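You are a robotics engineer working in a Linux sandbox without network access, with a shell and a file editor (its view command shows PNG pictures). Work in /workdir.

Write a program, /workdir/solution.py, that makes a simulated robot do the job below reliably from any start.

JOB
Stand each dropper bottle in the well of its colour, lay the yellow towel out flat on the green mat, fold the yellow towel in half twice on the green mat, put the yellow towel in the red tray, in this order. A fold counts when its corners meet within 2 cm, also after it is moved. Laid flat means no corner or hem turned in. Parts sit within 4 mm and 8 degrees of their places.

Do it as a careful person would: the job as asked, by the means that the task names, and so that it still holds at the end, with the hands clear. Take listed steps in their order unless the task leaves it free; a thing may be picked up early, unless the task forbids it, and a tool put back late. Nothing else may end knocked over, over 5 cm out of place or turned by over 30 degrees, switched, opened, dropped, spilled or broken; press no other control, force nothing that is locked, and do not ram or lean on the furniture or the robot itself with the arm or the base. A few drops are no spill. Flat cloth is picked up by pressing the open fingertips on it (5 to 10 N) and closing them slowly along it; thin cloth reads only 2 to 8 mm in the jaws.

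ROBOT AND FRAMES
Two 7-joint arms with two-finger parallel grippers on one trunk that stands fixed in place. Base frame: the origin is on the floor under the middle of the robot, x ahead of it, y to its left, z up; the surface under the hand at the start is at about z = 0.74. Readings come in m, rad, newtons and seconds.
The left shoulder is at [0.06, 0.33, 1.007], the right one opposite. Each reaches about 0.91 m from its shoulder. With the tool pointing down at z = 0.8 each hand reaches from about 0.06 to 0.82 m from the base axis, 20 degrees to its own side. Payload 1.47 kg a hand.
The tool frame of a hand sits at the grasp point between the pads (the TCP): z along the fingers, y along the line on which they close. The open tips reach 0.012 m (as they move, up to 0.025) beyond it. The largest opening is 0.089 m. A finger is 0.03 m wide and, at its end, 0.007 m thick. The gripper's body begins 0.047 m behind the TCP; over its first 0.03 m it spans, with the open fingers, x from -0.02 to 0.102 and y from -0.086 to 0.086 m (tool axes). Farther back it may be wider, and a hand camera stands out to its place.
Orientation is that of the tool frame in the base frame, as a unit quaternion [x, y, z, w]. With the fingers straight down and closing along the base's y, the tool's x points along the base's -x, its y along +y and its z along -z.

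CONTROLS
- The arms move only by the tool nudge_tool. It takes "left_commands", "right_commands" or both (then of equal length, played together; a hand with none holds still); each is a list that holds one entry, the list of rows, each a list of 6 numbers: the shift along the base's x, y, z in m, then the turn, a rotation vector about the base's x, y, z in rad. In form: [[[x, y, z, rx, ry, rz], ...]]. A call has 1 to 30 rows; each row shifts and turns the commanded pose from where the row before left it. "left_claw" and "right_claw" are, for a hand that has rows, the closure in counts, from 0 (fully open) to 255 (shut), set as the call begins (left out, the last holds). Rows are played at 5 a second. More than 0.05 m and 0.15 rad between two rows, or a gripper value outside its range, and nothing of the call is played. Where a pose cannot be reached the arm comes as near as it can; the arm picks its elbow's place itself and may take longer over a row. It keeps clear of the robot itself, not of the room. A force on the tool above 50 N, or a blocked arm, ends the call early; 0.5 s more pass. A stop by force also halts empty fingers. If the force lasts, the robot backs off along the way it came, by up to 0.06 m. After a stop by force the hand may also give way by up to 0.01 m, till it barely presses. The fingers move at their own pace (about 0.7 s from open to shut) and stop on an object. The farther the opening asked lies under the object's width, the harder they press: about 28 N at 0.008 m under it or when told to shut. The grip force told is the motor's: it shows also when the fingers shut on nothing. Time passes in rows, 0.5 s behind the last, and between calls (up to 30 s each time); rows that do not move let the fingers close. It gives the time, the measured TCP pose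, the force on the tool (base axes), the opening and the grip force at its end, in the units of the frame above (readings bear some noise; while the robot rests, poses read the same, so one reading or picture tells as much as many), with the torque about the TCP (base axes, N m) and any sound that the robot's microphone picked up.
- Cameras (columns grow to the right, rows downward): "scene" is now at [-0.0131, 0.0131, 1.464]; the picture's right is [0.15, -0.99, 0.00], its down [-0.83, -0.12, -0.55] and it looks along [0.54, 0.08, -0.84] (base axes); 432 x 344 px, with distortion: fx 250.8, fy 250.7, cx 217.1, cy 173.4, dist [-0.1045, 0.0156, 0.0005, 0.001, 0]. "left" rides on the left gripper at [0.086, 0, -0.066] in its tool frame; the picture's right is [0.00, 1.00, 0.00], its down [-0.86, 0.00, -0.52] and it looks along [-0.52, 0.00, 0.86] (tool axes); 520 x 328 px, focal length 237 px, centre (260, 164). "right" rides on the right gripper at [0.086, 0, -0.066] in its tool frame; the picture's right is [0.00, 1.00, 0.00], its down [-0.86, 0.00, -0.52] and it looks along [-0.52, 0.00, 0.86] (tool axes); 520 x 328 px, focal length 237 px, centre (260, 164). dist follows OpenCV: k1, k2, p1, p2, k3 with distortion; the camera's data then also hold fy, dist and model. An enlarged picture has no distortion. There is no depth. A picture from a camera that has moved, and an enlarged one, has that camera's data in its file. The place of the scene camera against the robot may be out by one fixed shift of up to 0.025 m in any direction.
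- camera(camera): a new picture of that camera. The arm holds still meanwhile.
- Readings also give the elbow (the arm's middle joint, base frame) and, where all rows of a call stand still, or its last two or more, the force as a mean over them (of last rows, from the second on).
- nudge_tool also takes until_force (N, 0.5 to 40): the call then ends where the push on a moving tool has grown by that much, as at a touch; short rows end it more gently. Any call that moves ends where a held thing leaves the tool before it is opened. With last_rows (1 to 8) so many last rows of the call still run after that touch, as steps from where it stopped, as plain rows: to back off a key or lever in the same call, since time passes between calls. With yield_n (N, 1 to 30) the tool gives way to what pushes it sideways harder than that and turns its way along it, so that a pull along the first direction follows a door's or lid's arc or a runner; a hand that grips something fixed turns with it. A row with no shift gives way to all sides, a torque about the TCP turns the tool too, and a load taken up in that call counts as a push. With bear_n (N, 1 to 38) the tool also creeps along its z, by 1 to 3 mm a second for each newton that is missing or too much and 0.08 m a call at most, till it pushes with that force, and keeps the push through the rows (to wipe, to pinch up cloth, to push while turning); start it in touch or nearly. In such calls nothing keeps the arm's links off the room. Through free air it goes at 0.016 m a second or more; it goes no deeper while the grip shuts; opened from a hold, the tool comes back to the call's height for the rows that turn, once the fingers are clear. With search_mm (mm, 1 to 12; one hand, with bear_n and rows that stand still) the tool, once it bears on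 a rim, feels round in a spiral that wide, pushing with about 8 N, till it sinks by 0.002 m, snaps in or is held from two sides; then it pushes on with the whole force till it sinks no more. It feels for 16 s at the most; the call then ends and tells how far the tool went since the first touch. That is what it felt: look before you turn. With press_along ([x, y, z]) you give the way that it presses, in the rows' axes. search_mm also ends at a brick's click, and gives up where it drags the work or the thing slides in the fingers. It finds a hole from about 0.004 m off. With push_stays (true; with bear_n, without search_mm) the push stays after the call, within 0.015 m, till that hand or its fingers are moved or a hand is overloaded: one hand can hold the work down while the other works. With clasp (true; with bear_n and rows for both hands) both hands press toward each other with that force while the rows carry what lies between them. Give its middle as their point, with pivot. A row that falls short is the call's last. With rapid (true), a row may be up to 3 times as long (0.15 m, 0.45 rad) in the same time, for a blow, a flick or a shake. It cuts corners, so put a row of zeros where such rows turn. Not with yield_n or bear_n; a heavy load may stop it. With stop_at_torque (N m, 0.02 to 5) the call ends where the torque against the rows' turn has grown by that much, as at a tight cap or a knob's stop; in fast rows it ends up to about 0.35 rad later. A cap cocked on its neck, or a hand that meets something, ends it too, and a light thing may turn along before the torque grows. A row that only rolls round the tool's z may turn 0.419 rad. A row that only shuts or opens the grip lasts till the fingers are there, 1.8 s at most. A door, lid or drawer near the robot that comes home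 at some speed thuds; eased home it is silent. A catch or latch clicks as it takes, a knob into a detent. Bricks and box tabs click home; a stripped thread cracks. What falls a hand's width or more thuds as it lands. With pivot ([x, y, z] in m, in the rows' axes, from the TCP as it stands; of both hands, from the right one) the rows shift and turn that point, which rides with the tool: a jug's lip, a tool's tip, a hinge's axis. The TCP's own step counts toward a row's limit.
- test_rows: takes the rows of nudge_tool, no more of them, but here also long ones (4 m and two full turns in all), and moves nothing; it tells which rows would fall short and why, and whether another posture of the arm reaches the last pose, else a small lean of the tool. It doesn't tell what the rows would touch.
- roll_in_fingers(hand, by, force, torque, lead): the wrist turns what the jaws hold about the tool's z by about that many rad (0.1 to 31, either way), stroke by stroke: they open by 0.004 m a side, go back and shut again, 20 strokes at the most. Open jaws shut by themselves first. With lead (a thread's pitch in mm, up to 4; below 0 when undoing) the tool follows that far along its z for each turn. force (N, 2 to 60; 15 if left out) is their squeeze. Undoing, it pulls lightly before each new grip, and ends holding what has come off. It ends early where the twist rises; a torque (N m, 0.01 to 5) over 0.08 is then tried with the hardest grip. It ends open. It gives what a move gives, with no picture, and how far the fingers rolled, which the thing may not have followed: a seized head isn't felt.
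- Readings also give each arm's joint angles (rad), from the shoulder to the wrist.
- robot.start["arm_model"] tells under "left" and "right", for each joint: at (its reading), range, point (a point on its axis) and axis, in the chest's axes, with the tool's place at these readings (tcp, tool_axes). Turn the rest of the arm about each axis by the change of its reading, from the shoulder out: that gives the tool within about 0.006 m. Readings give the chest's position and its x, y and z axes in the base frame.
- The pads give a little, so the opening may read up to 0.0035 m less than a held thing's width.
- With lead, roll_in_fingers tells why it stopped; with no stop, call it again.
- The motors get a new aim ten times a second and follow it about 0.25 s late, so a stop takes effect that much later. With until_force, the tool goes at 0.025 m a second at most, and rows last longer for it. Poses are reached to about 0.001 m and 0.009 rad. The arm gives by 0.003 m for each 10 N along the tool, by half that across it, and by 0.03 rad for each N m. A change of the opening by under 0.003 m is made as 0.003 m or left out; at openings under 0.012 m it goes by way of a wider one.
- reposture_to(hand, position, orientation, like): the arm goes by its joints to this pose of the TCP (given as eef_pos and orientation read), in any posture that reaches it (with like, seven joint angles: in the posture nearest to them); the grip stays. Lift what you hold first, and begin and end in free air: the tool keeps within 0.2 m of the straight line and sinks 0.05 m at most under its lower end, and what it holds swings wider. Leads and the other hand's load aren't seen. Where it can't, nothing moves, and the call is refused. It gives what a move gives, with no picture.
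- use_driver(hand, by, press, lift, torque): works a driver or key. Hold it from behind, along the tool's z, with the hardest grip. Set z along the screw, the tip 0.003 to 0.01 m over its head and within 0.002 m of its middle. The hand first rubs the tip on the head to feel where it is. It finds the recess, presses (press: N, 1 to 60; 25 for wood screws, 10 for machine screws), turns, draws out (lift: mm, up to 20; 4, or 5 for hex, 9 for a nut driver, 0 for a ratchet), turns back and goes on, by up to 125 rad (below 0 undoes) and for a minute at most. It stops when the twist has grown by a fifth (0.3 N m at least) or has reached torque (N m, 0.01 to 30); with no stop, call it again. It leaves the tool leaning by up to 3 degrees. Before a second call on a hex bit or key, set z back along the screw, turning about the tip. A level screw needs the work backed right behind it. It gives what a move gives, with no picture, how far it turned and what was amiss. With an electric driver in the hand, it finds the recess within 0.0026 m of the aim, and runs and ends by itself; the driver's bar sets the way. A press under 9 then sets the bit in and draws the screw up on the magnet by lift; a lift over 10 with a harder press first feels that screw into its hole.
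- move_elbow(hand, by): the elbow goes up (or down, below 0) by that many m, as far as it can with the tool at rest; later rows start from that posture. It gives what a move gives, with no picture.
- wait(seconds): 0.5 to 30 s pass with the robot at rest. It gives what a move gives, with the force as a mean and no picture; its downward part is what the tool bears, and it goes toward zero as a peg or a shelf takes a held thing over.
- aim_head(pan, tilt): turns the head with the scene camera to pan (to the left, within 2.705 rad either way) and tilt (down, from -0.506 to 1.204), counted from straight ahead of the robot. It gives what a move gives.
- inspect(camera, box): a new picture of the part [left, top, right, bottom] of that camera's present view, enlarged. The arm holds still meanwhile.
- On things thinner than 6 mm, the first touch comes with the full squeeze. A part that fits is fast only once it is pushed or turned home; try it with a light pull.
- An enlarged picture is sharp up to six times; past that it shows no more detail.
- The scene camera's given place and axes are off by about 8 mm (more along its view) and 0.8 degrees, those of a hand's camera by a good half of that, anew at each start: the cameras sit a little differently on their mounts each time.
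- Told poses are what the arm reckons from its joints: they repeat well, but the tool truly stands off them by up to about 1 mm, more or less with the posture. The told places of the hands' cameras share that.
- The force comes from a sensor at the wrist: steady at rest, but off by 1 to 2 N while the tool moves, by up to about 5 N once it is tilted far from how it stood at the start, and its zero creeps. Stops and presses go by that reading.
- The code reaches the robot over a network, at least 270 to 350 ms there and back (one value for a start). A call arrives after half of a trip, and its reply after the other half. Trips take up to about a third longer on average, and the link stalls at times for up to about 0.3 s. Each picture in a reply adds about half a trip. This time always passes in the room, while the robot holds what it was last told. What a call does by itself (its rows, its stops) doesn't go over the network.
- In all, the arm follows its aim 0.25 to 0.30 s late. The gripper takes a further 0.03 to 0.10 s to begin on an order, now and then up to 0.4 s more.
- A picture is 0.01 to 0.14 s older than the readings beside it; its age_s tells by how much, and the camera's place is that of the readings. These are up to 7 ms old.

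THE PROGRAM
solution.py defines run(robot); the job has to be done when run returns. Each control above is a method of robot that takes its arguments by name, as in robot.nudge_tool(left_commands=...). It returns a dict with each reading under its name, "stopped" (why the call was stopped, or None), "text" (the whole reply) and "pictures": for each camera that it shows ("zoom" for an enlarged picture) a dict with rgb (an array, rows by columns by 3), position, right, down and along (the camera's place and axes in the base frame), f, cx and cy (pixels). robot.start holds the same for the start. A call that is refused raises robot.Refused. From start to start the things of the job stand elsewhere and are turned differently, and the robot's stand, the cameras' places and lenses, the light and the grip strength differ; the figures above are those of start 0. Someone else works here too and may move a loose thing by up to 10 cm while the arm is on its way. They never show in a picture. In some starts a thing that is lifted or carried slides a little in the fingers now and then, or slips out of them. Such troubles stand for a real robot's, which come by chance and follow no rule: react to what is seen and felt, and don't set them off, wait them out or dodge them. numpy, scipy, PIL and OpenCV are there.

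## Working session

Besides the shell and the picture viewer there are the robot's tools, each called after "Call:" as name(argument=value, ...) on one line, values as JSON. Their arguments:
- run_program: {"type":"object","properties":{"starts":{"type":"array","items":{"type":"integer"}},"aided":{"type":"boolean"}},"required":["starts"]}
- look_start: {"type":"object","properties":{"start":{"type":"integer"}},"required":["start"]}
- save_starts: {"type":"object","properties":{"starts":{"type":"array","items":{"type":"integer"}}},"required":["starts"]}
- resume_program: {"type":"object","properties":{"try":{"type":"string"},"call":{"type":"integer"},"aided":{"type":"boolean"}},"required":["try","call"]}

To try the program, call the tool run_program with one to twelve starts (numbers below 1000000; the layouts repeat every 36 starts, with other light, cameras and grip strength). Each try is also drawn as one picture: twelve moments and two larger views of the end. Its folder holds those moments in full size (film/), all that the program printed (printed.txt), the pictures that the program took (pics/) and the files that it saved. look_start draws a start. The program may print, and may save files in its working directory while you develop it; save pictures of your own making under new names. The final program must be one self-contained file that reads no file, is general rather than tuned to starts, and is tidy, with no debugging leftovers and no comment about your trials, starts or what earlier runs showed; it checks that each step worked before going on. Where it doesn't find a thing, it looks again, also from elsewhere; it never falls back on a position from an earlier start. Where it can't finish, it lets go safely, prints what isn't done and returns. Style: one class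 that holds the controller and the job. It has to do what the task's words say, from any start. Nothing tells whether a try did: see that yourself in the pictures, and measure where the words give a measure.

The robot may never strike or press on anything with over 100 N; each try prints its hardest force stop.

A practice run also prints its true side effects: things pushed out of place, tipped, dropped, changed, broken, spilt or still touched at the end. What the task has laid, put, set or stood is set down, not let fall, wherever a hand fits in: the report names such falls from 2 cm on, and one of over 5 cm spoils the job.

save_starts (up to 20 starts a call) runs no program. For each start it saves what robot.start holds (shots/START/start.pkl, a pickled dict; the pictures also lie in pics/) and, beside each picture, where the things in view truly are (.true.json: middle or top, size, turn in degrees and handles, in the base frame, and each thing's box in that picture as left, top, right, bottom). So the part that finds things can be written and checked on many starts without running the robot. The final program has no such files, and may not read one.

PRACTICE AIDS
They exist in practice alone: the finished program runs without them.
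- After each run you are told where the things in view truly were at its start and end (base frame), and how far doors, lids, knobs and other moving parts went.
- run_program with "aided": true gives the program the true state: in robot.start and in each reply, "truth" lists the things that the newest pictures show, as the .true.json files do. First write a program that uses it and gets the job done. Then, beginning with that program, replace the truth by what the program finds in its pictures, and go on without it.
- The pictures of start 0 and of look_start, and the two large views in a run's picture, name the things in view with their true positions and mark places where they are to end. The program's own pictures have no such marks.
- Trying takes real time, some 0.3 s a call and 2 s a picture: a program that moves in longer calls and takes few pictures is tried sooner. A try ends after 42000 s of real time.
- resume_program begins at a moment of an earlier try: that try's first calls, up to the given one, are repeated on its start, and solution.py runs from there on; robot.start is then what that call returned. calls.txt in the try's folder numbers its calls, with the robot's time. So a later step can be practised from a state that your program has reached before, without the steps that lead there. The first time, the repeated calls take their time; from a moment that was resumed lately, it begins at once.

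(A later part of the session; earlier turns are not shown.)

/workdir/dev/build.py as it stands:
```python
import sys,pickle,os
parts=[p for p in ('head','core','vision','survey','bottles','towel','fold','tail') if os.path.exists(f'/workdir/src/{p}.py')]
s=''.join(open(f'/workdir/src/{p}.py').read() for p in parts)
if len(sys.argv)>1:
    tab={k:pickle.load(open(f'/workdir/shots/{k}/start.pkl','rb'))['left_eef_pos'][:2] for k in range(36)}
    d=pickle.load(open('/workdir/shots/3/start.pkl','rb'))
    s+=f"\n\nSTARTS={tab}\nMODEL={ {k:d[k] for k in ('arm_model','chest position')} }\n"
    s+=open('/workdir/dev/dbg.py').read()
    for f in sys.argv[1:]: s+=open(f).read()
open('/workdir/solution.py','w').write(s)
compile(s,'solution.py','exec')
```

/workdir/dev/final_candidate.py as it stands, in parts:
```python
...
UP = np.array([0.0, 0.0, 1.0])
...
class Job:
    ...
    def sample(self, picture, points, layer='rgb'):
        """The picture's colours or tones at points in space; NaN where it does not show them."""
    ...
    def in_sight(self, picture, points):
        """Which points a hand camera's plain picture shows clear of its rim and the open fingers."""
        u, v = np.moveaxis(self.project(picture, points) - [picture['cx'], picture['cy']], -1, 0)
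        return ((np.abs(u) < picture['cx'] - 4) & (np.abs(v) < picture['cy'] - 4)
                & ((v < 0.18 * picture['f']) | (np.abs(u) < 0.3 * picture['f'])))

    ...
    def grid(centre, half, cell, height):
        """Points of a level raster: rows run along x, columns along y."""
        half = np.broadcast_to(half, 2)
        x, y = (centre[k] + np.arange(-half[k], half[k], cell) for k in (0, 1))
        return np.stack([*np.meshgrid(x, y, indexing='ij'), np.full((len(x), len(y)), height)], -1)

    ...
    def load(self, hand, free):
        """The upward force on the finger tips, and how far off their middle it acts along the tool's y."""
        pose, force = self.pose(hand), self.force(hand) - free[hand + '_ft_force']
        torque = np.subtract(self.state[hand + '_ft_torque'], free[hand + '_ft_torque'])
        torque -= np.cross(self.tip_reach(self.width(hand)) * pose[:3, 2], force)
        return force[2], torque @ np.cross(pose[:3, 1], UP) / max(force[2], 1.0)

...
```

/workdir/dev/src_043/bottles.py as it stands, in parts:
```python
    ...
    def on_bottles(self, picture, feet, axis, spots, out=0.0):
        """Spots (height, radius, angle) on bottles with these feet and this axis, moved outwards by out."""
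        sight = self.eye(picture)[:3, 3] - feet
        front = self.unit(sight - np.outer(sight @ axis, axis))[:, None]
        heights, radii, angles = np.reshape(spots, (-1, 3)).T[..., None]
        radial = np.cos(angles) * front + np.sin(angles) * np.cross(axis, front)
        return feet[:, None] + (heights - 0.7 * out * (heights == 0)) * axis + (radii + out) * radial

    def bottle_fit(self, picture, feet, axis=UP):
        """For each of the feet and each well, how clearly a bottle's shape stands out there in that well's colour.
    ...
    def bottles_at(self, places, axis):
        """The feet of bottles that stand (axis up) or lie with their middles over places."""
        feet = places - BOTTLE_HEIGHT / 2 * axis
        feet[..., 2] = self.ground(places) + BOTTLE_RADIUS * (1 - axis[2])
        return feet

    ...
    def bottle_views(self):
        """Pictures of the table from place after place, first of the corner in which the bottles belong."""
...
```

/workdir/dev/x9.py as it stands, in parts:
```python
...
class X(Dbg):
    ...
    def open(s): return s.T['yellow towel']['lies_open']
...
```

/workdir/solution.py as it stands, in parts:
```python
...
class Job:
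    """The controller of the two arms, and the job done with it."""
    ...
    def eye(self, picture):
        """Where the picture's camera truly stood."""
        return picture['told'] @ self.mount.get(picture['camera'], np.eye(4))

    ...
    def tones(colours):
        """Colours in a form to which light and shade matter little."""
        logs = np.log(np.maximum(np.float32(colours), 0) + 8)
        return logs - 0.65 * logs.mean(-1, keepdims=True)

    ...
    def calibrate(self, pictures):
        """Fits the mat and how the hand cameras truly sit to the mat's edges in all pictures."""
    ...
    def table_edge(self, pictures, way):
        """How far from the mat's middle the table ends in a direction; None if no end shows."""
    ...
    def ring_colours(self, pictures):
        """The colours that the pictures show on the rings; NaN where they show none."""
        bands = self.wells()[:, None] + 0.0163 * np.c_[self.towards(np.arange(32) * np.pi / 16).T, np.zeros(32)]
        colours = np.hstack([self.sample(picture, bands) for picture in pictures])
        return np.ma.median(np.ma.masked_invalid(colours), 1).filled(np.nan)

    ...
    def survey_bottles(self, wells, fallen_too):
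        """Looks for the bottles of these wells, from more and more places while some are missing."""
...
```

Call:
run_program(starts=[112,113,118,120,121,123,124,126,128,131,133,135], aided=false)

```text
start 112: the program ran to its end; ended at 1767 s after 841 calls; force stops 0; side effects: none; picture: runs/043_start112/film.png
truly, at the start (base frame, m): red dropper bottle middle [0.649, 0.422, 0.778], turned 78.0 degrees; orange dropper bottle middle [0.68, 0.325, 0.778], turned 135.0 degrees; yellow dropper bottle middle [0.558, 0.332, 0.778], turned -135.0 degrees; green dropper bottle middle [0.763, 0.532, 0.778], turned -2.0 degrees; teal dropper bottle middle [0.56, 0.489, 0.778], turned 125.0 degrees; blue dropper bottle middle [0.588, 0.433, 0.778], turned -115.0 degrees; purple dropper bottle middle [0.478, 0.491, 0.778], turned 53.0 degrees; pink dropper bottle middle [0.468, 0.336, 0.778], turned 138.0 degrees; brown dropper bottle middle [0.638, 0.495, 0.778], turned 138.0 degrees; black dropper bottle middle [0.49, 0.388, 0.778], turned 178.0 degrees; white dropper bottle middle [0.584, 0.557, 0.778], turned 120.0 degrees; yellow towel middle [0.57, -0.155, 0.758], its own corners [[0.481, -0.218, 0.741], [0.548, -0.2, 0.741], [0.58, -0.161, 0.785], [0.488, -0.13, 0.77]], 21% lying open; green mat top [0.66, 0.125, 0.742], turned -90.0 degrees; red tray top [0.841, -0.21, 0.744], turned -76.0 degrees
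truly, at the end (base frame, m): red dropper bottle middle [0.826, 0.462, 0.818], turned 78.0 degrees; orange dropper bottle middle [0.826, 0.421, 0.818], turned 134.0 degrees; yellow dropper bottle middle [0.826, 0.379, 0.818], turned -135.0 degrees; green dropper bottle middle [0.826, 0.337, 0.818], turned -31.0 degrees; teal dropper bottle middle [0.78, 0.463, 0.802], turned 125.0 degrees; blue dropper bottle middle [0.78, 0.421, 0.802], turned -114.0 degrees; purple dropper bottle middle [0.78, 0.378, 0.802], turned 53.0 degrees; pink dropper bottle middle [0.78, 0.337, 0.802], turned 138.0 degrees; brown dropper bottle middle [0.734, 0.442, 0.786], turned 137.0 degrees; black dropper bottle middle [0.734, 0.4, 0.786], turned 177.0 degrees; white dropper bottle middle [0.734, 0.358, 0.786], turned 95.0 degrees; yellow towel middle [0.6, 0.125, 0.744], its own corners [[0.748, 0.268, 0.743], [0.731, -0.003, 0.743], [0.452, -0.024, 0.741], [0.453, 0.271, 0.743]], 98% lying open; green mat top [0.66, 0.125, 0.742], turned -90.0 degrees; red tray top [0.841, -0.21, 0.744], turned -76.0 degrees
Not done: laying the towel flat
Not done: the first fold
Not done: the second fold
Not done: putting the towel in the tray

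start 113: the program ran to its end; ended at 1560 s after 767 calls; force stops 0; side effects: none; picture: runs/043_start113/film.png
truly, at the start (base frame, m): red dropper bottle middle [0.216, 0.239, 0.778], turned -6.0 degrees; green dropper bottle middle [0.374, 0.357, 0.778], turned 13.0 degrees; teal dropper bottle middle [0.537, 0.418, 0.778], turned -140.0 degrees; blue dropper bottle middle [0.209, 0.302, 0.778], turned -87.0 degrees; purple dropper bottle middle [0.369, 0.254, 0.778], turned 15.0 degrees; pink dropper bottle middle [0.421, 0.389, 0.778], turned -73.0 degrees; brown dropper bottle middle [0.315, 0.345, 0.778], turned 62.0 degrees; black dropper bottle middle [0.427, 0.32, 0.778], turned -160.0 degrees; white dropper bottle middle [0.285, 0.289, 0.778], turned -49.0 degrees; yellow towel middle [0.317, -0.28, 0.756], its own corners [[0.242, -0.353, 0.741], [0.305, -0.321, 0.741], [0.329, -0.268, 0.79], [0.219, -0.265, 0.747]], 20% lying open; green mat top [0.41, 0.025, 0.742], turned -90.0 degrees; red tray top [0.58, -0.315, 0.744], turned -95.0 degrees; bottle stand middle [0.53, 0.3, 0.767], turned -90.0 degrees
truly, at the end (base frame, m): red dropper bottle middle [0.576, 0.363, 0.818], turned -18.0 degrees; orange dropper bottle middle [0.576, 0.321, 0.818], turned -170.0 degrees; yellow dropper bottle middle [0.576, 0.279, 0.818], turned 175.0 degrees; green dropper bottle middle [0.576, 0.236, 0.818], turned 42.0 degrees; teal dropper bottle middle [0.531, 0.363, 0.802], turned -110.0 degrees; blue dropper bottle middle [0.53, 0.321, 0.802], turned -7.0 degrees; purple dropper bottle middle [0.53, 0.279, 0.802], turned 75.0 degrees; pink dropper bottle middle [0.531, 0.237, 0.802], turned -75.0 degrees; brown dropper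 bottle middle [0.485, 0.342, 0.786], turned 60.0 degrees; black dropper bottle middle [0.485, 0.3, 0.786], turned -161.0 degrees; white dropper bottle middle [0.485, 0.258, 0.786], turned -19.0 degrees; yellow towel middle [0.47, -0.077, 0.748], its own corners [[0.533, -0.002, 0.745], [0.527, -0.006, 0.75], [0.517, 0.011, 0.746], [0.533, -0.001, 0.749]], 26% lying open; green mat top [0.41, 0.025, 0.742], turned -90.0 degrees; red tray top [0.58, -0.315, 0.744], turned -95.0 degrees; bottle stand middle [0.53, 0.3, 0.767], turned -90.0 degrees; red tray middle [0.58, -0.315, 0.754], turned -95.0 degrees
Not done: laying the towel flat
Not done: the first fold
Not done: the second fold
Not done: putting the towel in the tray

start 118: the program ran to its end; ended at 1552 s after 812 calls; force stops 0; side effects: dropper green on the floor; picture: runs/043_start118/film.png
truly, at the start (base frame, m): red dropper bottle middle [0.434, 0.311, 0.778], turned -115.0 degrees; orange dropper bottle middle [0.359, 0.261, 0.778], turned -176.0 degrees; yellow dropper bottle middle [0.369, 0.323, 0.778], turned 43.0 degrees; green dropper bottle middle [0.305, 0.254, 0.778], turned 133.0 degrees; teal dropper bottle middle [0.494, 0.283, 0.778], turned -92.0 degrees; blue dropper bottle middle [0.32, 0.304, 0.778], turned 101.0 degrees; purple dropper bottle middle [0.401, 0.245, 0.778], turned -176.0 degrees; pink dropper bottle middle [0.419, 0.409, 0.778], turned -104.0 degrees; brown dropper bottle middle [0.582, 0.443, 0.778], turned 31.0 degrees; black dropper bottle middle [0.47, 0.376, 0.778], turned -30.0 degrees; white dropper bottle middle [0.52, 0.359, 0.778], turned -147.0 degrees; yellow towel middle [0.412, -0.269, 0.759], its own corners [[0.319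, -0.329, 0.742], [0.388, -0.326, 0.741], [0.434, -0.228, 0.741], [0.316, -0.225, 0.752]], 19% lying open; green mat top [0.51, 0.025, 0.742], turned -90.0 degrees; red tray top [0.664, -0.307, 0.744], turned -97.0 degrees; bottle stand middle [0.63, 0.3, 0.767], turned -90.0 degrees; red tray middle [0.664, -0.307, 0.754], turned -97.0 degrees
truly, at the end (base frame, m): red dropper bottle middle [0.676, 0.363, 0.818], turned -114.0 degrees; orange dropper bottle middle [0.677, 0.321, 0.818], turned -174.0 degrees; yellow dropper bottle middle [0.676, 0.279, 0.818], turned 43.0 degrees; teal dropper bottle middle [0.63, 0.363, 0.802], turned -122.0 degrees; blue dropper bottle middle [0.63, 0.321, 0.802], turned 161.0 degrees; purple dropper bottle middle [0.629, 0.279, 0.802], turned -172.0 degrees; pink dropper bottle middle [0.63, 0.236, 0.802], turned -104.0 degrees; brown dropper bottle middle [0.584, 0.342, 0.786], turned 151.0 degrees; black dropper bottle middle [0.584, 0.3, 0.786], turned -29.0 degrees; white dropper bottle middle [0.584, 0.258, 0.786], turned -146.0 degrees; yellow towel middle [0.412, -0.269, 0.759], its own corners [[0.319, -0.329, 0.742], [0.388, -0.326, 0.741], [0.434, -0.228, 0.741], [0.316, -0.225, 0.752]], 19% lying open; green mat top [0.51, 0.025, 0.742], turned -90.0 degrees; red tray top [0.664, -0.307, 0.744], turned -97.0 degrees; bottle stand middle [0.63, 0.3, 0.767], turned -90.0 degrees
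Not done: standing the bottles in their wells
Not done: laying the towel flat
Not done: the first fold
Not done: the second fold
Not done: putting the towel in the tray

start 120: the program ran to its end; ended at 1468 s after 708 calls; force stops 0; side effects: none; picture: runs/043_start120/film.png
truly, at the start (base frame, m): red dropper bottle middle [0.417, 0.333, 0.778], turned -88.0 degrees; orange dropper bottle middle [0.41, 0.282, 0.778], turned 73.0 degrees; yellow dropper bottle middle [0.424, 0.227, 0.778], turned -171.0 degrees; green dropper bottle middle [0.377, 0.231, 0.778], turned 40.0 degrees; teal dropper bottle middle [0.483, 0.35, 0.778], turned 43.0 degrees; blue dropper bottle middle [0.475, 0.284, 0.778], turned 111.0 degrees; brown dropper bottle middle [0.522, 0.274, 0.778], turned 90.0 degrees; black dropper bottle middle [0.404, 0.436, 0.778], turned -48.0 degrees; white dropper bottle middle [0.459, 0.44, 0.778], turned 144.0 degrees; yellow towel middle [0.406, -0.256, 0.76], its own corners [[0.325, -0.334, 0.742], [0.402, -0.314, 0.742], [0.42, -0.21, 0.741], [0.305, -0.234, 0.75]], 19% lying open; green mat top [0.51, 0.025, 0.742], turned -90.0 degrees; red tray top [0.701, -0.312, 0.744], turned -72.0 degrees; bottle stand middle [0.63, 0.3, 0.767], turned -90.0 degrees; red tray middle [0.701, -0.312, 0.754], turned -72.0 degrees
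truly, at the end (base frame, m): red dropper bottle middle [0.675, 0.372, 0.818], turned -84.0 degrees; orange dropper bottle middle [0.677, 0.331, 0.818], turned -13.0 degrees; yellow dropper bottle middle [0.68, 0.289, 0.818], turned 131.0 degrees; green dropper bottle middle [0.682, 0.247, 0.818], turned 43.0 degrees; teal dropper bottle middle [0.629, 0.37, 0.802], turned 47.0 degrees; blue dropper bottle middle [0.632, 0.328, 0.802], turned 56.0 degrees; purple dropper bottle middle [0.634, 0.286, 0.802], turned 62.0 degrees; pink dropper bottle middle [0.636, 0.244, 0.802], turned 87.0 degrees; brown dropper bottle middle [0.585, 0.346, 0.786], turned 63.0 degrees; black dropper bottle middle [0.586, 0.305, 0.786], turned 165.0 degrees; white dropper bottle middle [0.589, 0.262, 0.786], turned 119.0 degrees; yellow towel middle [0.528, 0.012, 0.748], its own corners [[0.611, -0.019, 0.761], [0.408, -0.051, 0.746], [0.416, 0.151, 0.749], [0.613, 0.118, 0.749]], 56% lying open; green mat top [0.51, 0.025, 0.742], turned -90.0 degrees; red tray top [0.701, -0.312, 0.744], turned -72.0 degrees
Not done: laying the towel flat
Not done: the first fold
Not done: the second fold
Not done: putting the towel in the tray

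start 121: the program ran to its end; ended at 1883 s after 754 calls; force stops 0; side effects: none; picture: runs/043_start121/film.png
truly, at the start (base frame, m): red dropper bottle middle [0.597, 0.308, 0.778], turned -44.0 degrees; orange dropper bottle middle [0.472, 0.395, 0.778], turned 26.0 degrees; yellow dropper bottle middle [0.623, 0.373, 0.778], turned -38.0 degrees; green dropper bottle middle [0.623, 0.489, 0.778], turned 30.0 degrees; teal dropper bottle middle [0.675, 0.34, 0.778], turned -117.0 degrees; blue dropper bottle middle [0.492, 0.302, 0.778], turned -127.0 degrees; purple dropper bottle middle [0.493, 0.471, 0.778], turned 89.0 degrees; pink dropper bottle middle [0.538, 0.376, 0.778], turned -64.0 degrees; brown dropper bottle middle [0.615, 0.426, 0.778], turned -27.0 degrees; black dropper bottle middle [0.567, 0.49, 0.778], turned 2.0 degrees; white dropper bottle middle [0.664, 0.425, 0.778], turned 143.0 degrees; yellow towel middle [0.568, -0.209, 0.757], its own corners [[0.484, -0.278, 0.741], [0.549, -0.254, 0.741], [0.61, -0.249, 0.744], [0.485, -0.185, 0.757]], 23% lying open; green mat top [0.66, 0.075, 0.742], turned -90.0 degrees; red tray top [0.877, -0.232, 0.744], turned -72.0 degrees; bottle stand middle [0.78, 0.35, 0.767], turned -90.0 degrees
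truly, at the end (base frame, m): red dropper bottle middle [0.597, 0.308, 0.778], turned -44.0 degrees; orange dropper bottle middle [0.472, 0.395, 0.778], turned 26.0 degrees; yellow dropper bottle middle [0.623, 0.373, 0.778], turned -38.0 degrees; green dropper bottle middle [0.827, 0.287, 0.818], turned -1.0 degrees; teal dropper bottle middle [0.675, 0.34, 0.778], turned -117.0 degrees; blue dropper bottle middle [0.492, 0.302, 0.778], turned -127.0 degrees; purple dropper bottle middle [0.78, 0.329, 0.802], turned 58.0 degrees; pink dropper bottle middle [0.538, 0.376, 0.778], turned -64.0 degrees; brown dropper bottle middle [0.615, 0.426, 0.778], turned -27.0 degrees; black dropper bottle middle [0.735, 0.35, 0.786], turned -30.0 degrees; white dropper bottle middle [0.734, 0.308, 0.786], turned 147.0 degrees; yellow towel middle [0.568, -0.209, 0.757], its own corners [[0.484, -0.278, 0.741], [0.549, -0.254, 0.741], [0.61, -0.249, 0.744], [0.485, -0.185, 0.757]], 23% lying open; green mat top [0.66, 0.075, 0.742], turned -90.0 degrees; red tray top [0.877, -0.232, 0.744], turned -72.0 degrees
Not done: standing the bottles in their wells
Not done: laying the towel flat
Not done: the first fold
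Not done: the second fold
Not done: putting the towel in the tray

start 123: the program ran to its end; ended at 1624 s after 787 calls; force stops 0; side effects: none; picture: runs/043_start123/film.png
truly, at the start (base frame, m): red dropper bottle middle [0.415, 0.256, 0.778], turned -91.0 degrees; orange dropper bottle middle [0.401, 0.307, 0.778], turned -140.0 degrees; yellow dropper bottle middle [0.488, 0.374, 0.778], turned -167.0 degrees; green dropper bottle middle [0.344, 0.306, 0.778], turned -163.0 degrees; teal dropper bottle middle [0.467, 0.311, 0.778], turned 9.0 degrees; blue dropper bottle middle [0.5, 0.436, 0.778], turned 84.0 degrees; purple dropper bottle middle [0.365, 0.37, 0.778], turned 4.0 degrees; pink dropper bottle middle [0.354, 0.242, 0.778], turned -135.0 degrees; brown dropper bottle middle [0.377, 0.438, 0.778], turned 47.0 degrees; black dropper bottle middle [0.298, 0.288, 0.778], turned -178.0 degrees; white dropper bottle middle [0.319, 0.431, 0.778], turned -18.0 degrees; yellow towel middle [0.389, -0.285, 0.761], its own corners [[0.341, -0.391, 0.745], [0.399, -0.349, 0.741], [0.402, -0.236, 0.741], [0.286, -0.3, 0.756]], 19% lying open; green mat top [0.51, 0.025, 0.742], turned -90.0 degrees; red tray top [0.725, -0.293, 0.744], turned -92.0 degrees; red tray middle [0.725, -0.293, 0.754], turned -92.0 degrees; bottle stand middle [0.63, 0.3, 0.767], turned -90.0 degrees
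truly, at the end (base frame, m): red dropper bottle middle [0.676, 0.367, 0.818], turned -90.0 degrees; orange dropper bottle middle [0.677, 0.325, 0.818], turned 163.0 degrees; yellow dropper bottle middle [0.677, 0.282, 0.818], turned -167.0 degrees; green dropper bottle middle [0.678, 0.24, 0.818], turned -133.0 degrees; teal dropper bottle middle [0.63, 0.366, 0.802], turned 11.0 degrees; blue dropper bottle middle [0.631, 0.324, 0.802], turned -63.0 degrees; purple dropper bottle middle [0.632, 0.281, 0.802], turned 6.0 degrees; pink dropper bottle middle [0.632, 0.24, 0.802], turned -134.0 degrees; brown dropper bottle middle [0.584, 0.344, 0.786], turned -101.0 degrees; black dropper bottle middle [0.585, 0.301, 0.786], turned -88.0 degrees; white dropper bottle middle [0.586, 0.259, 0.786], turned -175.0 degrees; yellow towel middle [0.512, 0.019, 0.744], its own corners [[0.675, 0.149, 0.747], [0.383, 0.176, 0.75], [0.349, -0.11, 0.746], [0.611, -0.108, 0.77]], 97% lying open; green mat top [0.51, 0.025, 0.742], turned -90.0 degrees; red tray top [0.725, -0.293, 0.744], turned -92.0 degrees; bottle stand middle [0.631, 0.302, 0.767], turned -89.0 degrees
Not done: laying the towel flat
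Not done: the first fold
Not done: the second fold
Not done: putting the towel in the tray

start 124: the program ran to its end; ended at 1531 s after 726 calls; force stops 0; side effects: none; picture: runs/043_start124/film.png
truly, at the start (base frame, m): red dropper bottle middle [0.613, 0.299, 0.778], turned -161.0 degrees; orange dropper bottle middle [0.421, 0.389, 0.778], turned 96.0 degrees; yellow dropper bottle middle [0.469, 0.334, 0.778], turned 101.0 degrees; green dropper bottle middle [0.49, 0.395, 0.778], turned -47.0 degrees; teal dropper bottle middle [0.547, 0.409, 0.778], turned 59.0 degrees; blue dropper bottle middle [0.503, 0.462, 0.778], turned -105.0 degrees; purple dropper bottle middle [0.521, 0.296, 0.778], turned -97.0 degrees; pink dropper bottle middle [0.598, 0.464, 0.778], turned 169.0 degrees; brown dropper bottle middle [0.697, 0.481, 0.778], turned 15.0 degrees; black dropper bottle middle [0.536, 0.345, 0.778], turned 146.0 degrees; white dropper bottle middle [0.625, 0.404, 0.778], turned 134.0 degrees; yellow towel middle [0.518, -0.213, 0.757], its own corners [[0.424, -0.29, 0.741], [0.493, -0.282, 0.742], [0.546, -0.162, 0.741], [0.428, -0.192, 0.741]], 25% lying open; green mat top [0.61, 0.075, 0.742], turned -90.0 degrees; red tray top [0.769, -0.259, 0.744], turned -79.0 degrees
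truly, at the end (base frame, m): red dropper bottle middle [0.776, 0.413, 0.818], turned -161.0 degrees; orange dropper bottle middle [0.776, 0.371, 0.818], turned 96.0 degrees; yellow dropper bottle middle [0.776, 0.329, 0.818], turned 101.0 degrees; green dropper bottle middle [0.776, 0.287, 0.818], turned -46.0 degrees; teal dropper bottle middle [0.73, 0.412, 0.802], turned 60.0 degrees; blue dropper bottle middle [0.73, 0.371, 0.802], turned -105.0 degrees; purple dropper bottle middle [0.731, 0.329, 0.802], turned -97.0 degrees; pink dropper bottle middle [0.73, 0.286, 0.802], turned -160.0 degrees; brown dropper bottle middle [0.684, 0.391, 0.786], turned -15.0 degrees; black dropper bottle middle [0.684, 0.35, 0.786], turned 145.0 degrees; white dropper bottle middle [0.685, 0.308, 0.786], turned 135.0 degrees; yellow towel middle [0.542, 0.065, 0.754], its own corners [[0.513, -0.039, 0.747], [0.502, -0.017, 0.743], [0.503, 0.017, 0.743], [0.513, 0.078, 0.777]], 19% lying open; green mat top [0.61, 0.075, 0.742], turned -90.0 degrees; red tray top [0.769, -0.259, 0.744], turned -79.0 degrees
Not done: laying the towel flat
Not done: the first fold
Not done: the second fold
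Not done: putting the towel in the tray

start 126: the program ran to its end; ended at 1684 s after 809 calls; force stops 0; side effects: none; picture: runs/043_start126/film.png
truly, at the start (base frame, m): red dropper bottle middle [0.531, 0.238, 0.778], turned 178.0 degrees; orange dropper bottle middle [0.829, 0.432, 0.778], turned -26.0 degrees; yellow dropper bottle middle [0.616, 0.286, 0.778], turned 35.0 degrees; green dropper bottle middle [0.548, 0.354, 0.778], turned 46.0 degrees; teal dropper bottle middle [0.731, 0.243, 0.778], turned 147.0 degrees; blue dropper bottle middle [0.602, 0.37, 0.778], turned -133.0 degrees; purple dropper bottle middle [0.672, 0.252, 0.778], turned 179.0 degrees; pink dropper bottle middle [0.704, 0.383, 0.778], turned -146.0 degrees; brown dropper bottle middle [0.568, 0.434, 0.778], turned 23.0 degrees; black dropper bottle middle [0.675, 0.304, 0.778], turned -168.0 degrees; white dropper bottle middle [0.758, 0.415, 0.778], turned 171.0 degrees; yellow towel middle [0.61, -0.271, 0.758], its own corners [[0.53, -0.353, 0.741], [0.611, -0.285, 0.741], [0.617, -0.291, 0.797], [0.512, -0.256, 0.741]], 21% lying open; green mat top [0.71, 0.025, 0.742], turned -90.0 degrees; red tray top [0.896, -0.296, 0.744], turned -82.0 degrees
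truly, at the end (base frame, m): red dropper bottle middle [0.876, 0.364, 0.818], turned 32.0 degrees; orange dropper bottle middle [0.88, 0.321, 0.818], turned -50.0 degrees; yellow dropper bottle middle [0.884, 0.281, 0.818], turned -28.0 degrees; green dropper bottle middle [0.888, 0.238, 0.818], turned 54.0 degrees; teal dropper bottle middle [0.83, 0.359, 0.802], turned 152.0 degrees; blue dropper bottle middle [0.834, 0.318, 0.802], turned -159.0 degrees; purple dropper bottle middle [0.838, 0.276, 0.802], turned -176.0 degrees; pink dropper bottle middle [0.843, 0.234, 0.802], turned -141.0 degrees; brown dropper bottle middle [0.786, 0.333, 0.786], turned 32.0 degrees; black dropper bottle middle [0.791, 0.292, 0.786], turned -163.0 degrees; white dropper bottle middle [0.794, 0.25, 0.786], turned 146.0 degrees; yellow towel middle [0.627, 0.02, 0.753], its own corners [[0.689, 0.067, 0.743], [0.684, -0.093, 0.743], [0.498, -0.097, 0.741], [0.569, 0.128, 0.743]], 52% lying open; green mat top [0.71, 0.025, 0.742], turned -90.0 degrees; red tray top [0.896, -0.296, 0.744], turned -82.0 degrees
Not done: laying the towel flat
Not done: the first fold
Not done: the second fold
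Not done: putting the towel in the tray

start 128: the program ran to its end; ended at 1694 s after 784 calls; force stops 0; side effects: none; picture: runs/043_start128/film.png
truly, at the start (base frame, m): red dropper bottle middle [0.688, 0.482, 0.778], turned -65.0 degrees; orange dropper bottle middle [0.581, 0.427, 0.778], turned -103.0 degrees; yellow dropper bottle middle [0.523, 0.408, 0.778], turned -134.0 degrees; green dropper bottle middle [0.574, 0.348, 0.778], turned -70.0 degrees; teal dropper bottle middle [0.426, 0.321, 0.778], turned 29.0 degrees; blue dropper bottle middle [0.434, 0.268, 0.778], turned -7.0 degrees; purple dropper bottle middle [0.527, 0.293, 0.778], turned -106.0 degrees; pink dropper bottle middle [0.507, 0.353, 0.778], turned 117.0 degrees; brown dropper bottle middle [0.586, 0.489, 0.778], turned -110.0 degrees; black dropper bottle middle [0.485, 0.489, 0.778], turned 85.0 degrees; white dropper bottle middle [0.465, 0.422, 0.778], turned -110.0 degrees; yellow towel middle [0.498, -0.175, 0.76], its own corners [[0.434, -0.267, 0.741], [0.492, -0.236, 0.741], [0.519, -0.138, 0.741], [0.402, -0.15, 0.753]], 19% lying open; green mat top [0.61, 0.075, 0.742], turned -90.0 degrees; red tray top [0.762, -0.233, 0.744], turned -88.0 degrees
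truly, at the end (base frame, m): red dropper bottle middle [0.775, 0.412, 0.818], turned 3.0 degrees; orange dropper bottle middle [0.776, 0.37, 0.818], turned -102.0 degrees; yellow dropper bottle middle [0.776, 0.328, 0.818], turned -134.0 degrees; green dropper bottle middle [0.777, 0.286, 0.818], turned -71.0 degrees; teal dropper bottle middle [0.729, 0.411, 0.802], turned 90.0 degrees; blue dropper bottle middle [0.73, 0.37, 0.802], turned -6.0 degrees; purple dropper bottle middle [0.73, 0.328, 0.802], turned -107.0 degrees; pink dropper bottle middle [0.73, 0.285, 0.802], turned 118.0 degrees; brown dropper bottle middle [0.683, 0.39, 0.786], turned -142.0 degrees; black dropper bottle middle [0.684, 0.348, 0.786], turned 55.0 degrees; white dropper bottle middle [0.685, 0.307, 0.786], turned -80.0 degrees; yellow towel middle [0.66, 0.088, 0.752], its own corners [[0.717, -0.071, 0.743], [0.742, 0.193, 0.752], [0.701, 0.237, 0.743], [0.568, 0.045, 0.743]], 44% lying open; green mat top [0.61, 0.075, 0.742], turned -90.0 degrees; red tray top [0.763, -0.237, 0.744], turned -88.0 degrees
Not done: laying the towel flat
Not done: the first fold
Not done: the second fold
Not done: putting the towel in the tray

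start 131: the program ran to its end; ended at 1441 s after 657 calls; force stops 0; side effects: none; picture: runs/043_start131/film.png
truly, at the start (base frame, m): red dropper bottle middle [0.599, 0.41, 0.778], turned 89.0 degrees; orange dropper bottle middle [0.678, 0.349, 0.778], turned -40.0 degrees; yellow dropper bottle middle [0.663, 0.259, 0.778], turned 168.0 degrees; green dropper bottle middle [0.555, 0.352, 0.778], turned -75.0 degrees; teal dropper bottle middle [0.514, 0.283, 0.778], turned -82.0 degrees; blue dropper bottle middle [0.509, 0.405, 0.778], turned 34.0 degrees; purple dropper bottle middle [0.472, 0.351, 0.778], turned 135.0 degrees; pink dropper bottle middle [0.497, 0.23, 0.778], turned -15.0 degrees; brown dropper bottle middle [0.625, 0.329, 0.778], turned 130.0 degrees; black dropper bottle middle [0.565, 0.234, 0.778], turned -7.0 degrees; white dropper bottle middle [0.665, 0.401, 0.778], turned -39.0 degrees; yellow towel middle [0.572, -0.218, 0.759], its own corners [[0.497, -0.291, 0.741], [0.561, -0.259, 0.741], [0.583, -0.218, 0.787], [0.494, -0.196, 0.759]], 21% lying open; green mat top [0.66, 0.025, 0.742], turned -90.0 degrees; red tray top [0.847, -0.286, 0.744], turned -72.0 degrees; bottle stand middle [0.78, 0.3, 0.767], turned -90.0 degrees
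truly, at the end (base frame, m): red dropper bottle middle [0.831, 0.371, 0.818], turned 56.0 degrees; orange dropper bottle middle [0.829, 0.329, 0.818], turned -42.0 degrees; yellow dropper bottle middle [0.827, 0.287, 0.818], turned 166.0 degrees; green dropper bottle middle [0.825, 0.245, 0.818], turned -106.0 degrees; teal dropper bottle middle [0.785, 0.373, 0.802], turned -147.0 degrees; blue dropper bottle middle [0.783, 0.331, 0.802], turned -120.0 degrees; purple dropper bottle middle [0.781, 0.289, 0.802], turned 49.0 degrees; pink dropper bottle middle [0.78, 0.247, 0.802], turned -36.0 degrees; brown dropper bottle middle [0.738, 0.354, 0.786], turned 128.0 degrees; black dropper bottle middle [0.736, 0.312, 0.786], turned -10.0 degrees; white dropper bottle middle [0.734, 0.27, 0.786], turned -40.0 degrees; yellow towel middle [0.614, 0.027, 0.745], its own corners [[0.47, -0.123, 0.743], [0.761, -0.113, 0.743], [0.756, 0.173, 0.743], [0.473, 0.168, 0.754]], 97% lying open; green mat top [0.66, 0.025, 0.742], turned -90.0 degrees; red tray top [0.847, -0.286, 0.744], turned -72.0 degrees
Not done: laying the towel flat
Not done: the first fold
Not done: the second fold
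Not done: putting the towel in the tray

start 133: the program ran to its end; ended at 943 s after 486 calls; force stops 0; side effects: none; picture: runs/043_start133/film.png
truly, at the start (base frame, m): red dropper bottle middle [0.631, 0.249, 0.778], turned 40.0 degrees; orange dropper bottle middle [0.485, 0.373, 0.778], turned -96.0 degrees; yellow dropper bottle middle [0.613, 0.364, 0.778], turned 25.0 degrees; green dropper bottle middle [0.544, 0.337, 0.778], turned 16.0 degrees; teal dropper bottle middle [0.547, 0.253, 0.778], turned 17.0 degrees; blue dropper bottle middle [0.74, 0.415, 0.778], turned -88.0 degrees; purple dropper bottle middle [0.463, 0.309, 0.778], turned 77.0 degrees; pink dropper bottle middle [0.418, 0.325, 0.778], turned -3.0 degrees; brown dropper bottle middle [0.564, 0.416, 0.778], turned 103.0 degrees; black dropper bottle middle [0.417, 0.369, 0.778], turned -179.0 degrees; white dropper bottle middle [0.664, 0.433, 0.778], turned 14.0 degrees; yellow towel middle [0.505, -0.243, 0.76], its own corners [[0.451, -0.342, 0.742], [0.51, -0.301, 0.743], [0.508, -0.198, 0.741], [0.443, -0.206, 0.742]], 18% lying open; green mat top [0.61, 0.025, 0.742], turned -90.0 degrees; red tray top [0.801, -0.301, 0.744], turned -93.0 degrees; bottle stand middle [0.73, 0.3, 0.767], turned -90.0 degrees
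truly, at the end (base frame, m): red dropper bottle middle [0.777, 0.363, 0.818], turned 38.0 degrees; orange dropper bottle middle [0.776, 0.321, 0.818], turned -98.0 degrees; yellow dropper bottle middle [0.776, 0.279, 0.818], turned 24.0 degrees; green dropper bottle middle [0.776, 0.238, 0.818], turned 15.0 degrees; teal dropper bottle middle [0.73, 0.363, 0.802], turned 14.0 degrees; blue dropper bottle middle [0.73, 0.321, 0.802], turned -119.0 degrees; purple dropper bottle middle [0.73, 0.279, 0.802], turned 77.0 degrees; pink dropper bottle middle [0.731, 0.237, 0.802], turned -3.0 degrees; brown dropper bottle middle [0.685, 0.342, 0.786], turned 132.0 degrees; black dropper bottle middle [0.685, 0.3, 0.786], turned -180.0 degrees; white dropper bottle middle [0.684, 0.258, 0.786], turned -16.0 degrees; yellow towel middle [0.793, -0.294, 0.748], its own corners [[0.853, -0.217, 0.75], [0.857, -0.221, 0.745], [0.854, -0.217, 0.747], [0.852, -0.213, 0.748]], 26% lying open; green mat top [0.61, 0.025, 0.742], turned -90.0 degrees; red tray top [0.801, -0.301, 0.744], turned -93.0 degrees

start 135: the program ran to its end; ended at 964 s after 481 calls; force stops 0; side effects: none; picture: runs/043_start135/film.png
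truly, at the start (base frame, m): red dropper bottle middle [0.502, 0.42, 0.778], turned 46.0 degrees; orange dropper bottle middle [0.428, 0.425, 0.778], turned 88.0 degrees; yellow dropper bottle middle [0.374, 0.344, 0.778], turned -133.0 degrees; green dropper bottle middle [0.668, 0.473, 0.778], turned 87.0 degrees; teal dropper bottle middle [0.52, 0.358, 0.778], turned 151.0 degrees; blue dropper bottle middle [0.559, 0.477, 0.778], turned -139.0 degrees; purple dropper bottle middle [0.534, 0.309, 0.778], turned -114.0 degrees; pink dropper bottle middle [0.425, 0.363, 0.778], turned 136.0 degrees; brown dropper bottle middle [0.572, 0.39, 0.778], turned 145.0 degrees; black dropper bottle middle [0.436, 0.484, 0.778], turned -108.0 degrees; white dropper bottle middle [0.378, 0.437, 0.778], turned -53.0 degrees; yellow towel middle [0.446, -0.206, 0.759], its own corners [[0.366, -0.288, 0.742], [0.431, -0.263, 0.741], [0.459, -0.165, 0.756], [0.347, -0.188, 0.76]], 20% lying open; green mat top [0.56, 0.075, 0.742], turned -90.0 degrees; red tray top [0.703, -0.244, 0.744], turned -89.0 degrees; bottle stand middle [0.68, 0.35, 0.767], turned -90.0 degrees
truly, at the end (base frame, m): red dropper bottle middle [0.725, 0.413, 0.818], turned 46.0 degrees; orange dropper bottle middle [0.725, 0.371, 0.818], turned 86.0 degrees; yellow dropper bottle middle [0.726, 0.329, 0.818], turned -132.0 degrees; green dropper bottle middle [0.726, 0.287, 0.818], turned 57.0 degrees; teal dropper bottle middle [0.68, 0.413, 0.802], turned 151.0 degrees; blue dropper bottle middle [0.68, 0.371, 0.802], turned -169.0 degrees; purple dropper bottle middle [0.68, 0.328, 0.802], turned -115.0 degrees; pink dropper bottle middle [0.68, 0.286, 0.802], turned 136.0 degrees;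 brown dropper bottle middle [0.634, 0.392, 0.786], turned 145.0 degrees; black dropper bottle middle [0.634, 0.351, 0.786], turned -140.0 degrees; white dropper bottle middle [0.634, 0.308, 0.786], turned -54.0 degrees; yellow towel middle [0.696, -0.24, 0.748], its own corners [[0.754, -0.162, 0.745], [0.751, -0.159, 0.746], [0.751, -0.156, 0.752], [0.755, -0.164, 0.749]], 26% lying open; green mat top [0.56, 0.075, 0.742], turned -90.0 degrees; red tray top [0.703, -0.244, 0.744], turned -89.0 degrees
```

```bash
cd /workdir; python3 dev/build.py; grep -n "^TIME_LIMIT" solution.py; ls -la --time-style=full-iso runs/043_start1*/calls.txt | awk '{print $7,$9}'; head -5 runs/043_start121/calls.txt
```

```text
14:TIME_LIMIT = 38000                           # s after which no further go at the towel is begun
00:00:00.000000000 runs/043_start112/calls.txt
00:00:00.000000000 runs/043_start113/calls.txt
00:00:00.000000000 runs/043_start118/calls.txt
00:00:00.000000000 runs/043_start120/calls.txt
00:00:00.000000000 runs/043_start121/calls.txt
00:00:00.000000000 runs/043_start123/calls.txt
00:00:00.000000000 runs/043_start124/calls.txt
00:00:00.000000000 runs/043_start126/calls.txt
00:00:00.000000000 runs/043_start128/calls.txt
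00:00:00.000000000 runs/043_start131/calls.txt
00:00:00.000000000 runs/043_start133/calls.txt
00:00:00.000000000 runs/043_start135/calls.txt
1 0.2 s camera
2 0.7 s camera
3 5.5 s nudge_tool
4 10.1 s reposture_to
5 11.1 s nudge_tool
```

```bash
cd /workdir; r=runs/043_start121; awk '{c=$4; sub("_tool","",c); sub("_to","",c); printf "%s", substr(c,1,1)}' $r/calls.txt | fold -w 190 | head -4; ls $r/pics | grep png | wc -l; ls $r/pics | grep png | tail -22 | tr '\n' ' '; echo; sed -n '/def survey_bottles/,/^$/p' src/bottles.py
```

```text
ccnrncncncncncncnrncncrncncncncrninincrncncrncrncrncrncncrncncncninnnininnnninincrncncrncrncrncrncncrncncncrninrnnnnnnnninincrncncrncrncrncrncncrncncncninnnininnnnnnninnnininnnnnnnnnninnnnin
innnnnnninninincrncncrncrncrncrncncrncncncrninrnnnnnnnninincrncncrncrncrncrncncrncncncrninrnnnnnnnninincrncncrncrncrncrncncrncncncrninrnnnnnnnninincrncncrncrncrncrncncrncncncrninrnnnnnnnnini
ncrncncrncrncrncrncncrncncncrninrnnnnnnnninincrncncrncrncrncrncncrncncncrninrnnnnnnnrninincrncrncncncrncncrncncncncncrninnnnnnnninincrncncrncrncrncrncncrncncncrninrnnnnnnnninincncrncncncrncn
crncncncncncrninnnnnnnninincrncncrncrncrncrncncrncncncrninrnnnnnnnrninincrncrncncncrncncrncncncncncrninninincrncrncncncrncncrncncncncncrninrnnnnnnnninincrncncrncrncrncrncncrncncncrninn256
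753_left.png 755_left.png 758_left.png 760_left.png 762_left.png 764_left.png 766_left.png 769_zoom.png 781_zoom.png 783_zoom.png 785_left.png 788_left.png 790_left.png 793_left.png 796_left.png 799_left.png 802_left.png 804_left.png 807_left.png 809_left.png 811_left.png 815_zoom.png 
    def survey_bottles(self, wells, fallen_too):
        """Looks for the bottles of these wells, from more and more places while some are missing."""
        axes = np.r_[[UP], self.level_axes(np.arange(16 * fallen_too) * np.pi / 8)]
        places = self.grid(self.mat + [0.08, 0.15], 0.33, 0.0035, self.table_z).reshape(-1, 3)
        places = places[~self.at_stand(places, 0.008) & (places[:, 1] < self.wall_y - 0.008)
                        & (places[:, 0] > self.front_x)]
        fits, sightings = np.zeros((len(axes), len(places), len(wells))), np.full((len(places), 1), 0.7)
        for count, picture in enumerate(self.bottle_views(), 1):
            seen = np.flatnonzero(self.in_sight(picture, places) & self.in_sight(picture, places + 0.05 * UP))
            sightings[seen] += 1
            for (k, axis), part in product(enumerate(axes), np.array_split(seen, 8)):
                fits[k, part] += self.bottle_fit(picture, self.bottles_at(places[part], axis), axis)[:, wells]
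            if count > 3 and self.spot_bottles(fits / sightings, places, axes, wells):
                return
```

```bash
cd /workdir; for k in 112 113 120 123 124 126 128 131 133 135; do python3 - $k <<'EOF'
import sys,glob,json,os
k=sys.argv[1]; r=f'runs/043_start{k}'; fs=sorted(glob.glob(r+'/pics/*.png')); names=[os.path.basename(f) for f in fs]
last=max(i for i,n in enumerate(names) if 'left' in n or ('zoom' in n and json.load(open(fs[i][:-4]+'.json')).get('position',[0,0])[1]>0.2))
print(k,'last bottle picture',names[last],'towel looks',sum('zoom' in n for n in names[last+1:]),end='; ')
EOF
done
```

```text
112 last bottle picture 261_zoom.png towel looks 36; 113 last bottle picture 283_zoom.png towel looks 25; 120 last bottle picture 257_zoom.png towel looks 19; 123 last bottle picture 279_zoom.png towel looks 26; 124 last bottle picture 256_zoom.png towel looks 25; 126 last bottle picture 432_zoom.png towel looks 17; 128 last bottle picture 400_zoom.png towel looks 20; 131 last bottle picture 264_zoom.png towel looks 21; 133 last bottle picture 244_zoom.png towel looks 14; 135 last bottle picture 255_zoom.png towel looks 12; 
```

```bash
cd /workdir; r=runs/043_start121; python3 - <<'EOF'
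import cv2,numpy as np,json
r='/workdir/runs/043_start121/pics/'
ims=[cv2.resize(cv2.imread(r+n+'.png'),(390,246)) for n in ('769_zoom','781_zoom','783_zoom','815_zoom')]
cv2.imwrite('/workdir/dev/v.png',np.vstack([np.hstack(ims[:2]),np.hstack(ims[2:])]))
for n in ('769_zoom','781_zoom','783_zoom','815_zoom'):
    j=json.load(open(r+n+'.json')); print(n,np.round(j['position'],3),np.round(j['along'],2))
EOF
tail -48 $r/calls.txt | head -16 | awk '{printf "%s %s; ",$2,substr($4,1,3)}'; echo; sed -n '/def survey_stand/,/^$/p' src/bottles.py
```

```text
769_zoom [0.449 0.055 1.012] [-0.22  0.   -0.98]
781_zoom [0.779 0.349 1.03 ] [-0.23  0.   -0.97]
783_zoom [0.729 0.27  1.013] [ 0.09  0.14 -0.99]
815_zoom [0.45  0.059 1.012] [-0.19 -0.13 -0.97]
1765.4 nud; 1765.7 ins; 1770.4 nud; 1772.5 rep; 1773.5 nud; 1775.5 nud; 1778.2 nud; 1779.4 nud; 1780.7 nud; 1783.4 nud; 1784.5 nud; 1788.3 nud; 1788.6 ins; 1791.3 nud; 1791.6 ins; 1794.4 nud; 
    def survey_stand(self):
        """Finds the stand, also where it has been moved."""
        if self.stand is not None and self.check_stand():
            return True
        return any(self.look_at('left', [*(self.mat + offset), self.table_z], 0.34, (0, 0.4), (SIGHT, 0.55, 0.8))
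                   and self.spot_stand([self.shoot('left')], 1.5) and self.check_stand()
                   for offset in ((0.1, 0.25), (-0.1, 0.25), (0.25, 0.15), (0.0, 0.0)))
```

View /workdir/dev/v.png

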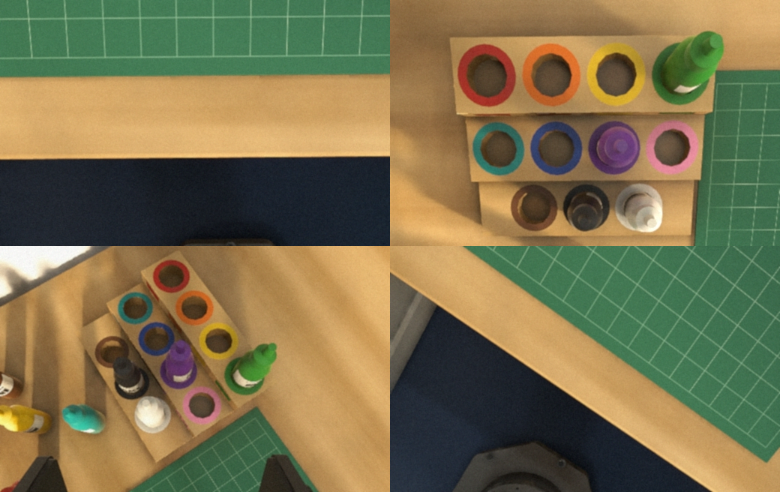

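```bash
cd /workdir; sed -n '/def spot_bottles/,/^$/p;/def check_stand/,/^$/p' src/bottles.py; ls runs/043_start121/pics | grep png | head -17 | tr '\n' ' '
```

```text
    def spot_bottles(self, fits, places, axes, wells):
        """Notes where the bottles stand or lie, given fits by axis, place and well; True if all are beyond doubt."""
        for place, lying in self.refuted:
            fits[np.ix_(axes[:, 2] != lying, np.linalg.norm((places - place)[:, :2], axis=1) < 0.025)] *= 0.5
        self.feet, self.fallen, sure = {}, {}, 0
        while fits.max() > 0.08:
            i, j, k = np.unravel_index(fits.argmax(), fits.shape)
            sure += fits.max() > 0.17
            foot = self.bottles_at(places[j], axes[i])
            if axes[i, 2]:
                self.feet[wells[k]] = foot
            else:
                self.fallen[wells[k]] = foot, axes[i]
            for along in (-0.025, 0.0, 0.025):
                fits[:, np.linalg.norm((places - places[j] - along * axes[i])[:, :2], axis=1) < 0.023] = 0
            fits[..., k] = 0
        return sure == len(wells)

    def check_stand(self):
        """Looks closely at the stand, and reads its wells' colours the first time; False if it is not there."""
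        pictures = []
        for yaws, tilts in (((0, 0.4), (SIGHT, 0.55, 0.8)), ((1.0, 0.6, 1.4), (0.7, 0.9, 0.5))):
            if self.look_at('left', self.stand + 0.04 * UP, 0.25, yaws, tilts):
                pictures.append(self.enlarge('left', self.stand + 1.6 * (self.wells() - self.stand)))
        if not pictures or (self.well_colours is None and not self.spot_stand(pictures, 4.5)):
            return False
        self.fit_stand(pictures)
        if self.well_colours is None:
            self.well_colours = self.ring_colours(pictures)
        return np.median(self.unlike_rings(pictures)) < 0.25 + 0.01 * len(self.racked)

000_left.png 000_right.png 000_scene.png 001_left.png 002_right.png 008_scene.png 010_right.png 013_right.png 015_right.png 018_right.png 020_right.png 025_left.png 028_left.png 032_left.png 034_left.png 037_left.png 039_left.png 
```

```bash
cd /workdir; cat > dev/tp.py <<'EOF'
import sys,glob,json,os,cv2,numpy as np
from scipy.spatial.transform import Rotation
ns={}; exec(open('/workdir/solution.py').read(),ns); Job=ns['Job']
N='white black brown pink purple blue teal green yellow orange red'.split()
r='/workdir/runs/043_start121/pics/'; fs=sorted(os.path.basename(f)[:-4] for f in glob.glob(r+'*.png'))
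def load(n,cam=None):
    p=json.load(open(r+n+'.json')); p['rgb']=cv2.imread(r+n+'.png')[...,::-1].copy(); t=np.eye(4)
    t[:3,:3]=Rotation.from_matrix(np.column_stack([p[k] for k in ('right','down','along')])).as_matrix(); t[:3,3]=p['position']
    return dict(p,told=t,camera=cam or n.split('_')[1],tones=Job.tones(p['rgb']))
j=Job.__new__(Job); j.mount={h:np.eye(4) for h in ('left','right')}; j.mat=np.array([.66,.075]); j.mat_size=np.array([.36,.36]); j.mat_yaw=0.; j.mat_z=.742
P=[load(n) for n in fs[6:16]]; j.calibrate(P)
left,front=(j.table_edge(P,np.array(w)) for w in ((0,1),(-1,0))); j.wall_y=j.mat[1]+left+.017; j.front_x=j.mat[0]-(front or .18); print('front',round(j.front_x,3))
j.stand=np.array([.78,.35,j.table_z]); j.stand_yaw=0.; j.racked={0,1,4,7}; j.refuted=[]
j.well_colours=j.ring_colours([load(n,'left') for n in fs if 'zoom' in n][:2])
j.bottle_views=lambda:(load(n) for n in fs if 'left' in n and 785<=int(n[:3])<=811)
j.survey_bottles([2,3,5,6,8,9,10],True)
print({N[w]:np.round(f[:2],3).tolist() for w,f in j.feet.items()},'LYING',{N[w]:np.round((f+.0385*a)[:2],3).tolist() for w,(f,a) in j.fallen.items()})
EOF
timeout 200 python3 dev/tp.py 2>&1 | tail -4 | cut -c1-400
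```

```text
front 0.432
{'orange': [0.469, 0.396], 'blue': [0.49, 0.301], 'teal': [0.675, 0.34], 'red': [0.598, 0.308], 'brown': [0.616, 0.431]} LYING {'pink': [0.871, -0.094]}
```

```bash
cd /workdir; sed -n '/def mismatch/,/^$/p;/def bottle_fit/,/^$/p;/def ring_colours/,/^$/p' src/bottles.py; sed -i '$d' dev/tp.py; sed -i '$d' dev/tp.py; cat > dev/tp2.py <<'EOF'
exec(open('/workdir/dev/tp.py').read()); UP=ns['UP']; V=list(j.bottle_views())
for w,xy in ((3,(.538,.376)),(8,(.623,.373)),(9,(.472,.395)),(2,(.615,.426))):
    pl=j.grid(xy,.004,.001,j.table_z).reshape(-1,3); ft=j.bottles_at(pl,UP); out=[];S=[]
    for p in V:
        if (j.in_sight(p,pl)&j.in_sight(p,pl+.05*UP)).all():
            f=j.bottle_fit(p,ft); out.append(round(float(f[:,w].max()),2)); S.append(np.median(j.sample(p,j.on_bottles(p,ft[[len(ft)//2+4]],UP,ns['BOTTLE_SKIN'])).reshape(-1,3),0))
    print(N[w],out,'skin',np.median(S,0).round(),'ring',np.round(j.well_colours[w]))
EOF
timeout 200 python3 dev/tp2.py 2>&1 | tail -4 | cut -c1-250
```

```text
    def ring_colours(self, pictures):
        """The colours that the pictures show on the rings; NaN where they show none."""
        bands = self.wells()[:, None] + 0.0163 * np.c_[self.towards(np.arange(32) * np.pi / 16).T, np.zeros(32)]
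        colours = np.hstack([self.sample(picture, bands) for picture in pictures])
        return np.ma.median(np.ma.masked_invalid(colours), 1).filled(np.nan)

    def bottle_fit(self, picture, feet, axis=UP):
        """For each of the feet and each well, how clearly a bottle's shape stands out there in that well's colour.

    def mismatch(self, colours):
        """How unlike bottles' colours are to that of each well; their flanks get other light than a ring."""
        return np.min([cdist(colours, self.tones(gain * np.array([1, 0.97, 0.88]) * (self.well_colours - 11)))
                       + 0.2 * abs(gain - 0.9) for gain in np.linspace(0.65, 1.25, 9)], 0)

pink [0.28, 0.34, 0.25, 0.26, 0.22, 0.19, 0.18, 0.16] skin [nan nan nan] ring [206. 125. 137.]
yellow [0.0, 0.33, 0.0, 0.24, 0.0, 0.45, 0.0] skin [237. 213.  93.] ring [216. 173.  42.]
orange [0.46, 0.21, 0.57, 0.45, 0.41] skin [201. 101.  32.] ring [198. 100.  38.]
brown [0.23, 0.17, 0.0, 0.18, 0.29, 0.32, 0.17] skin [171. 111.  59.] ring [105.  68.  42.]
```

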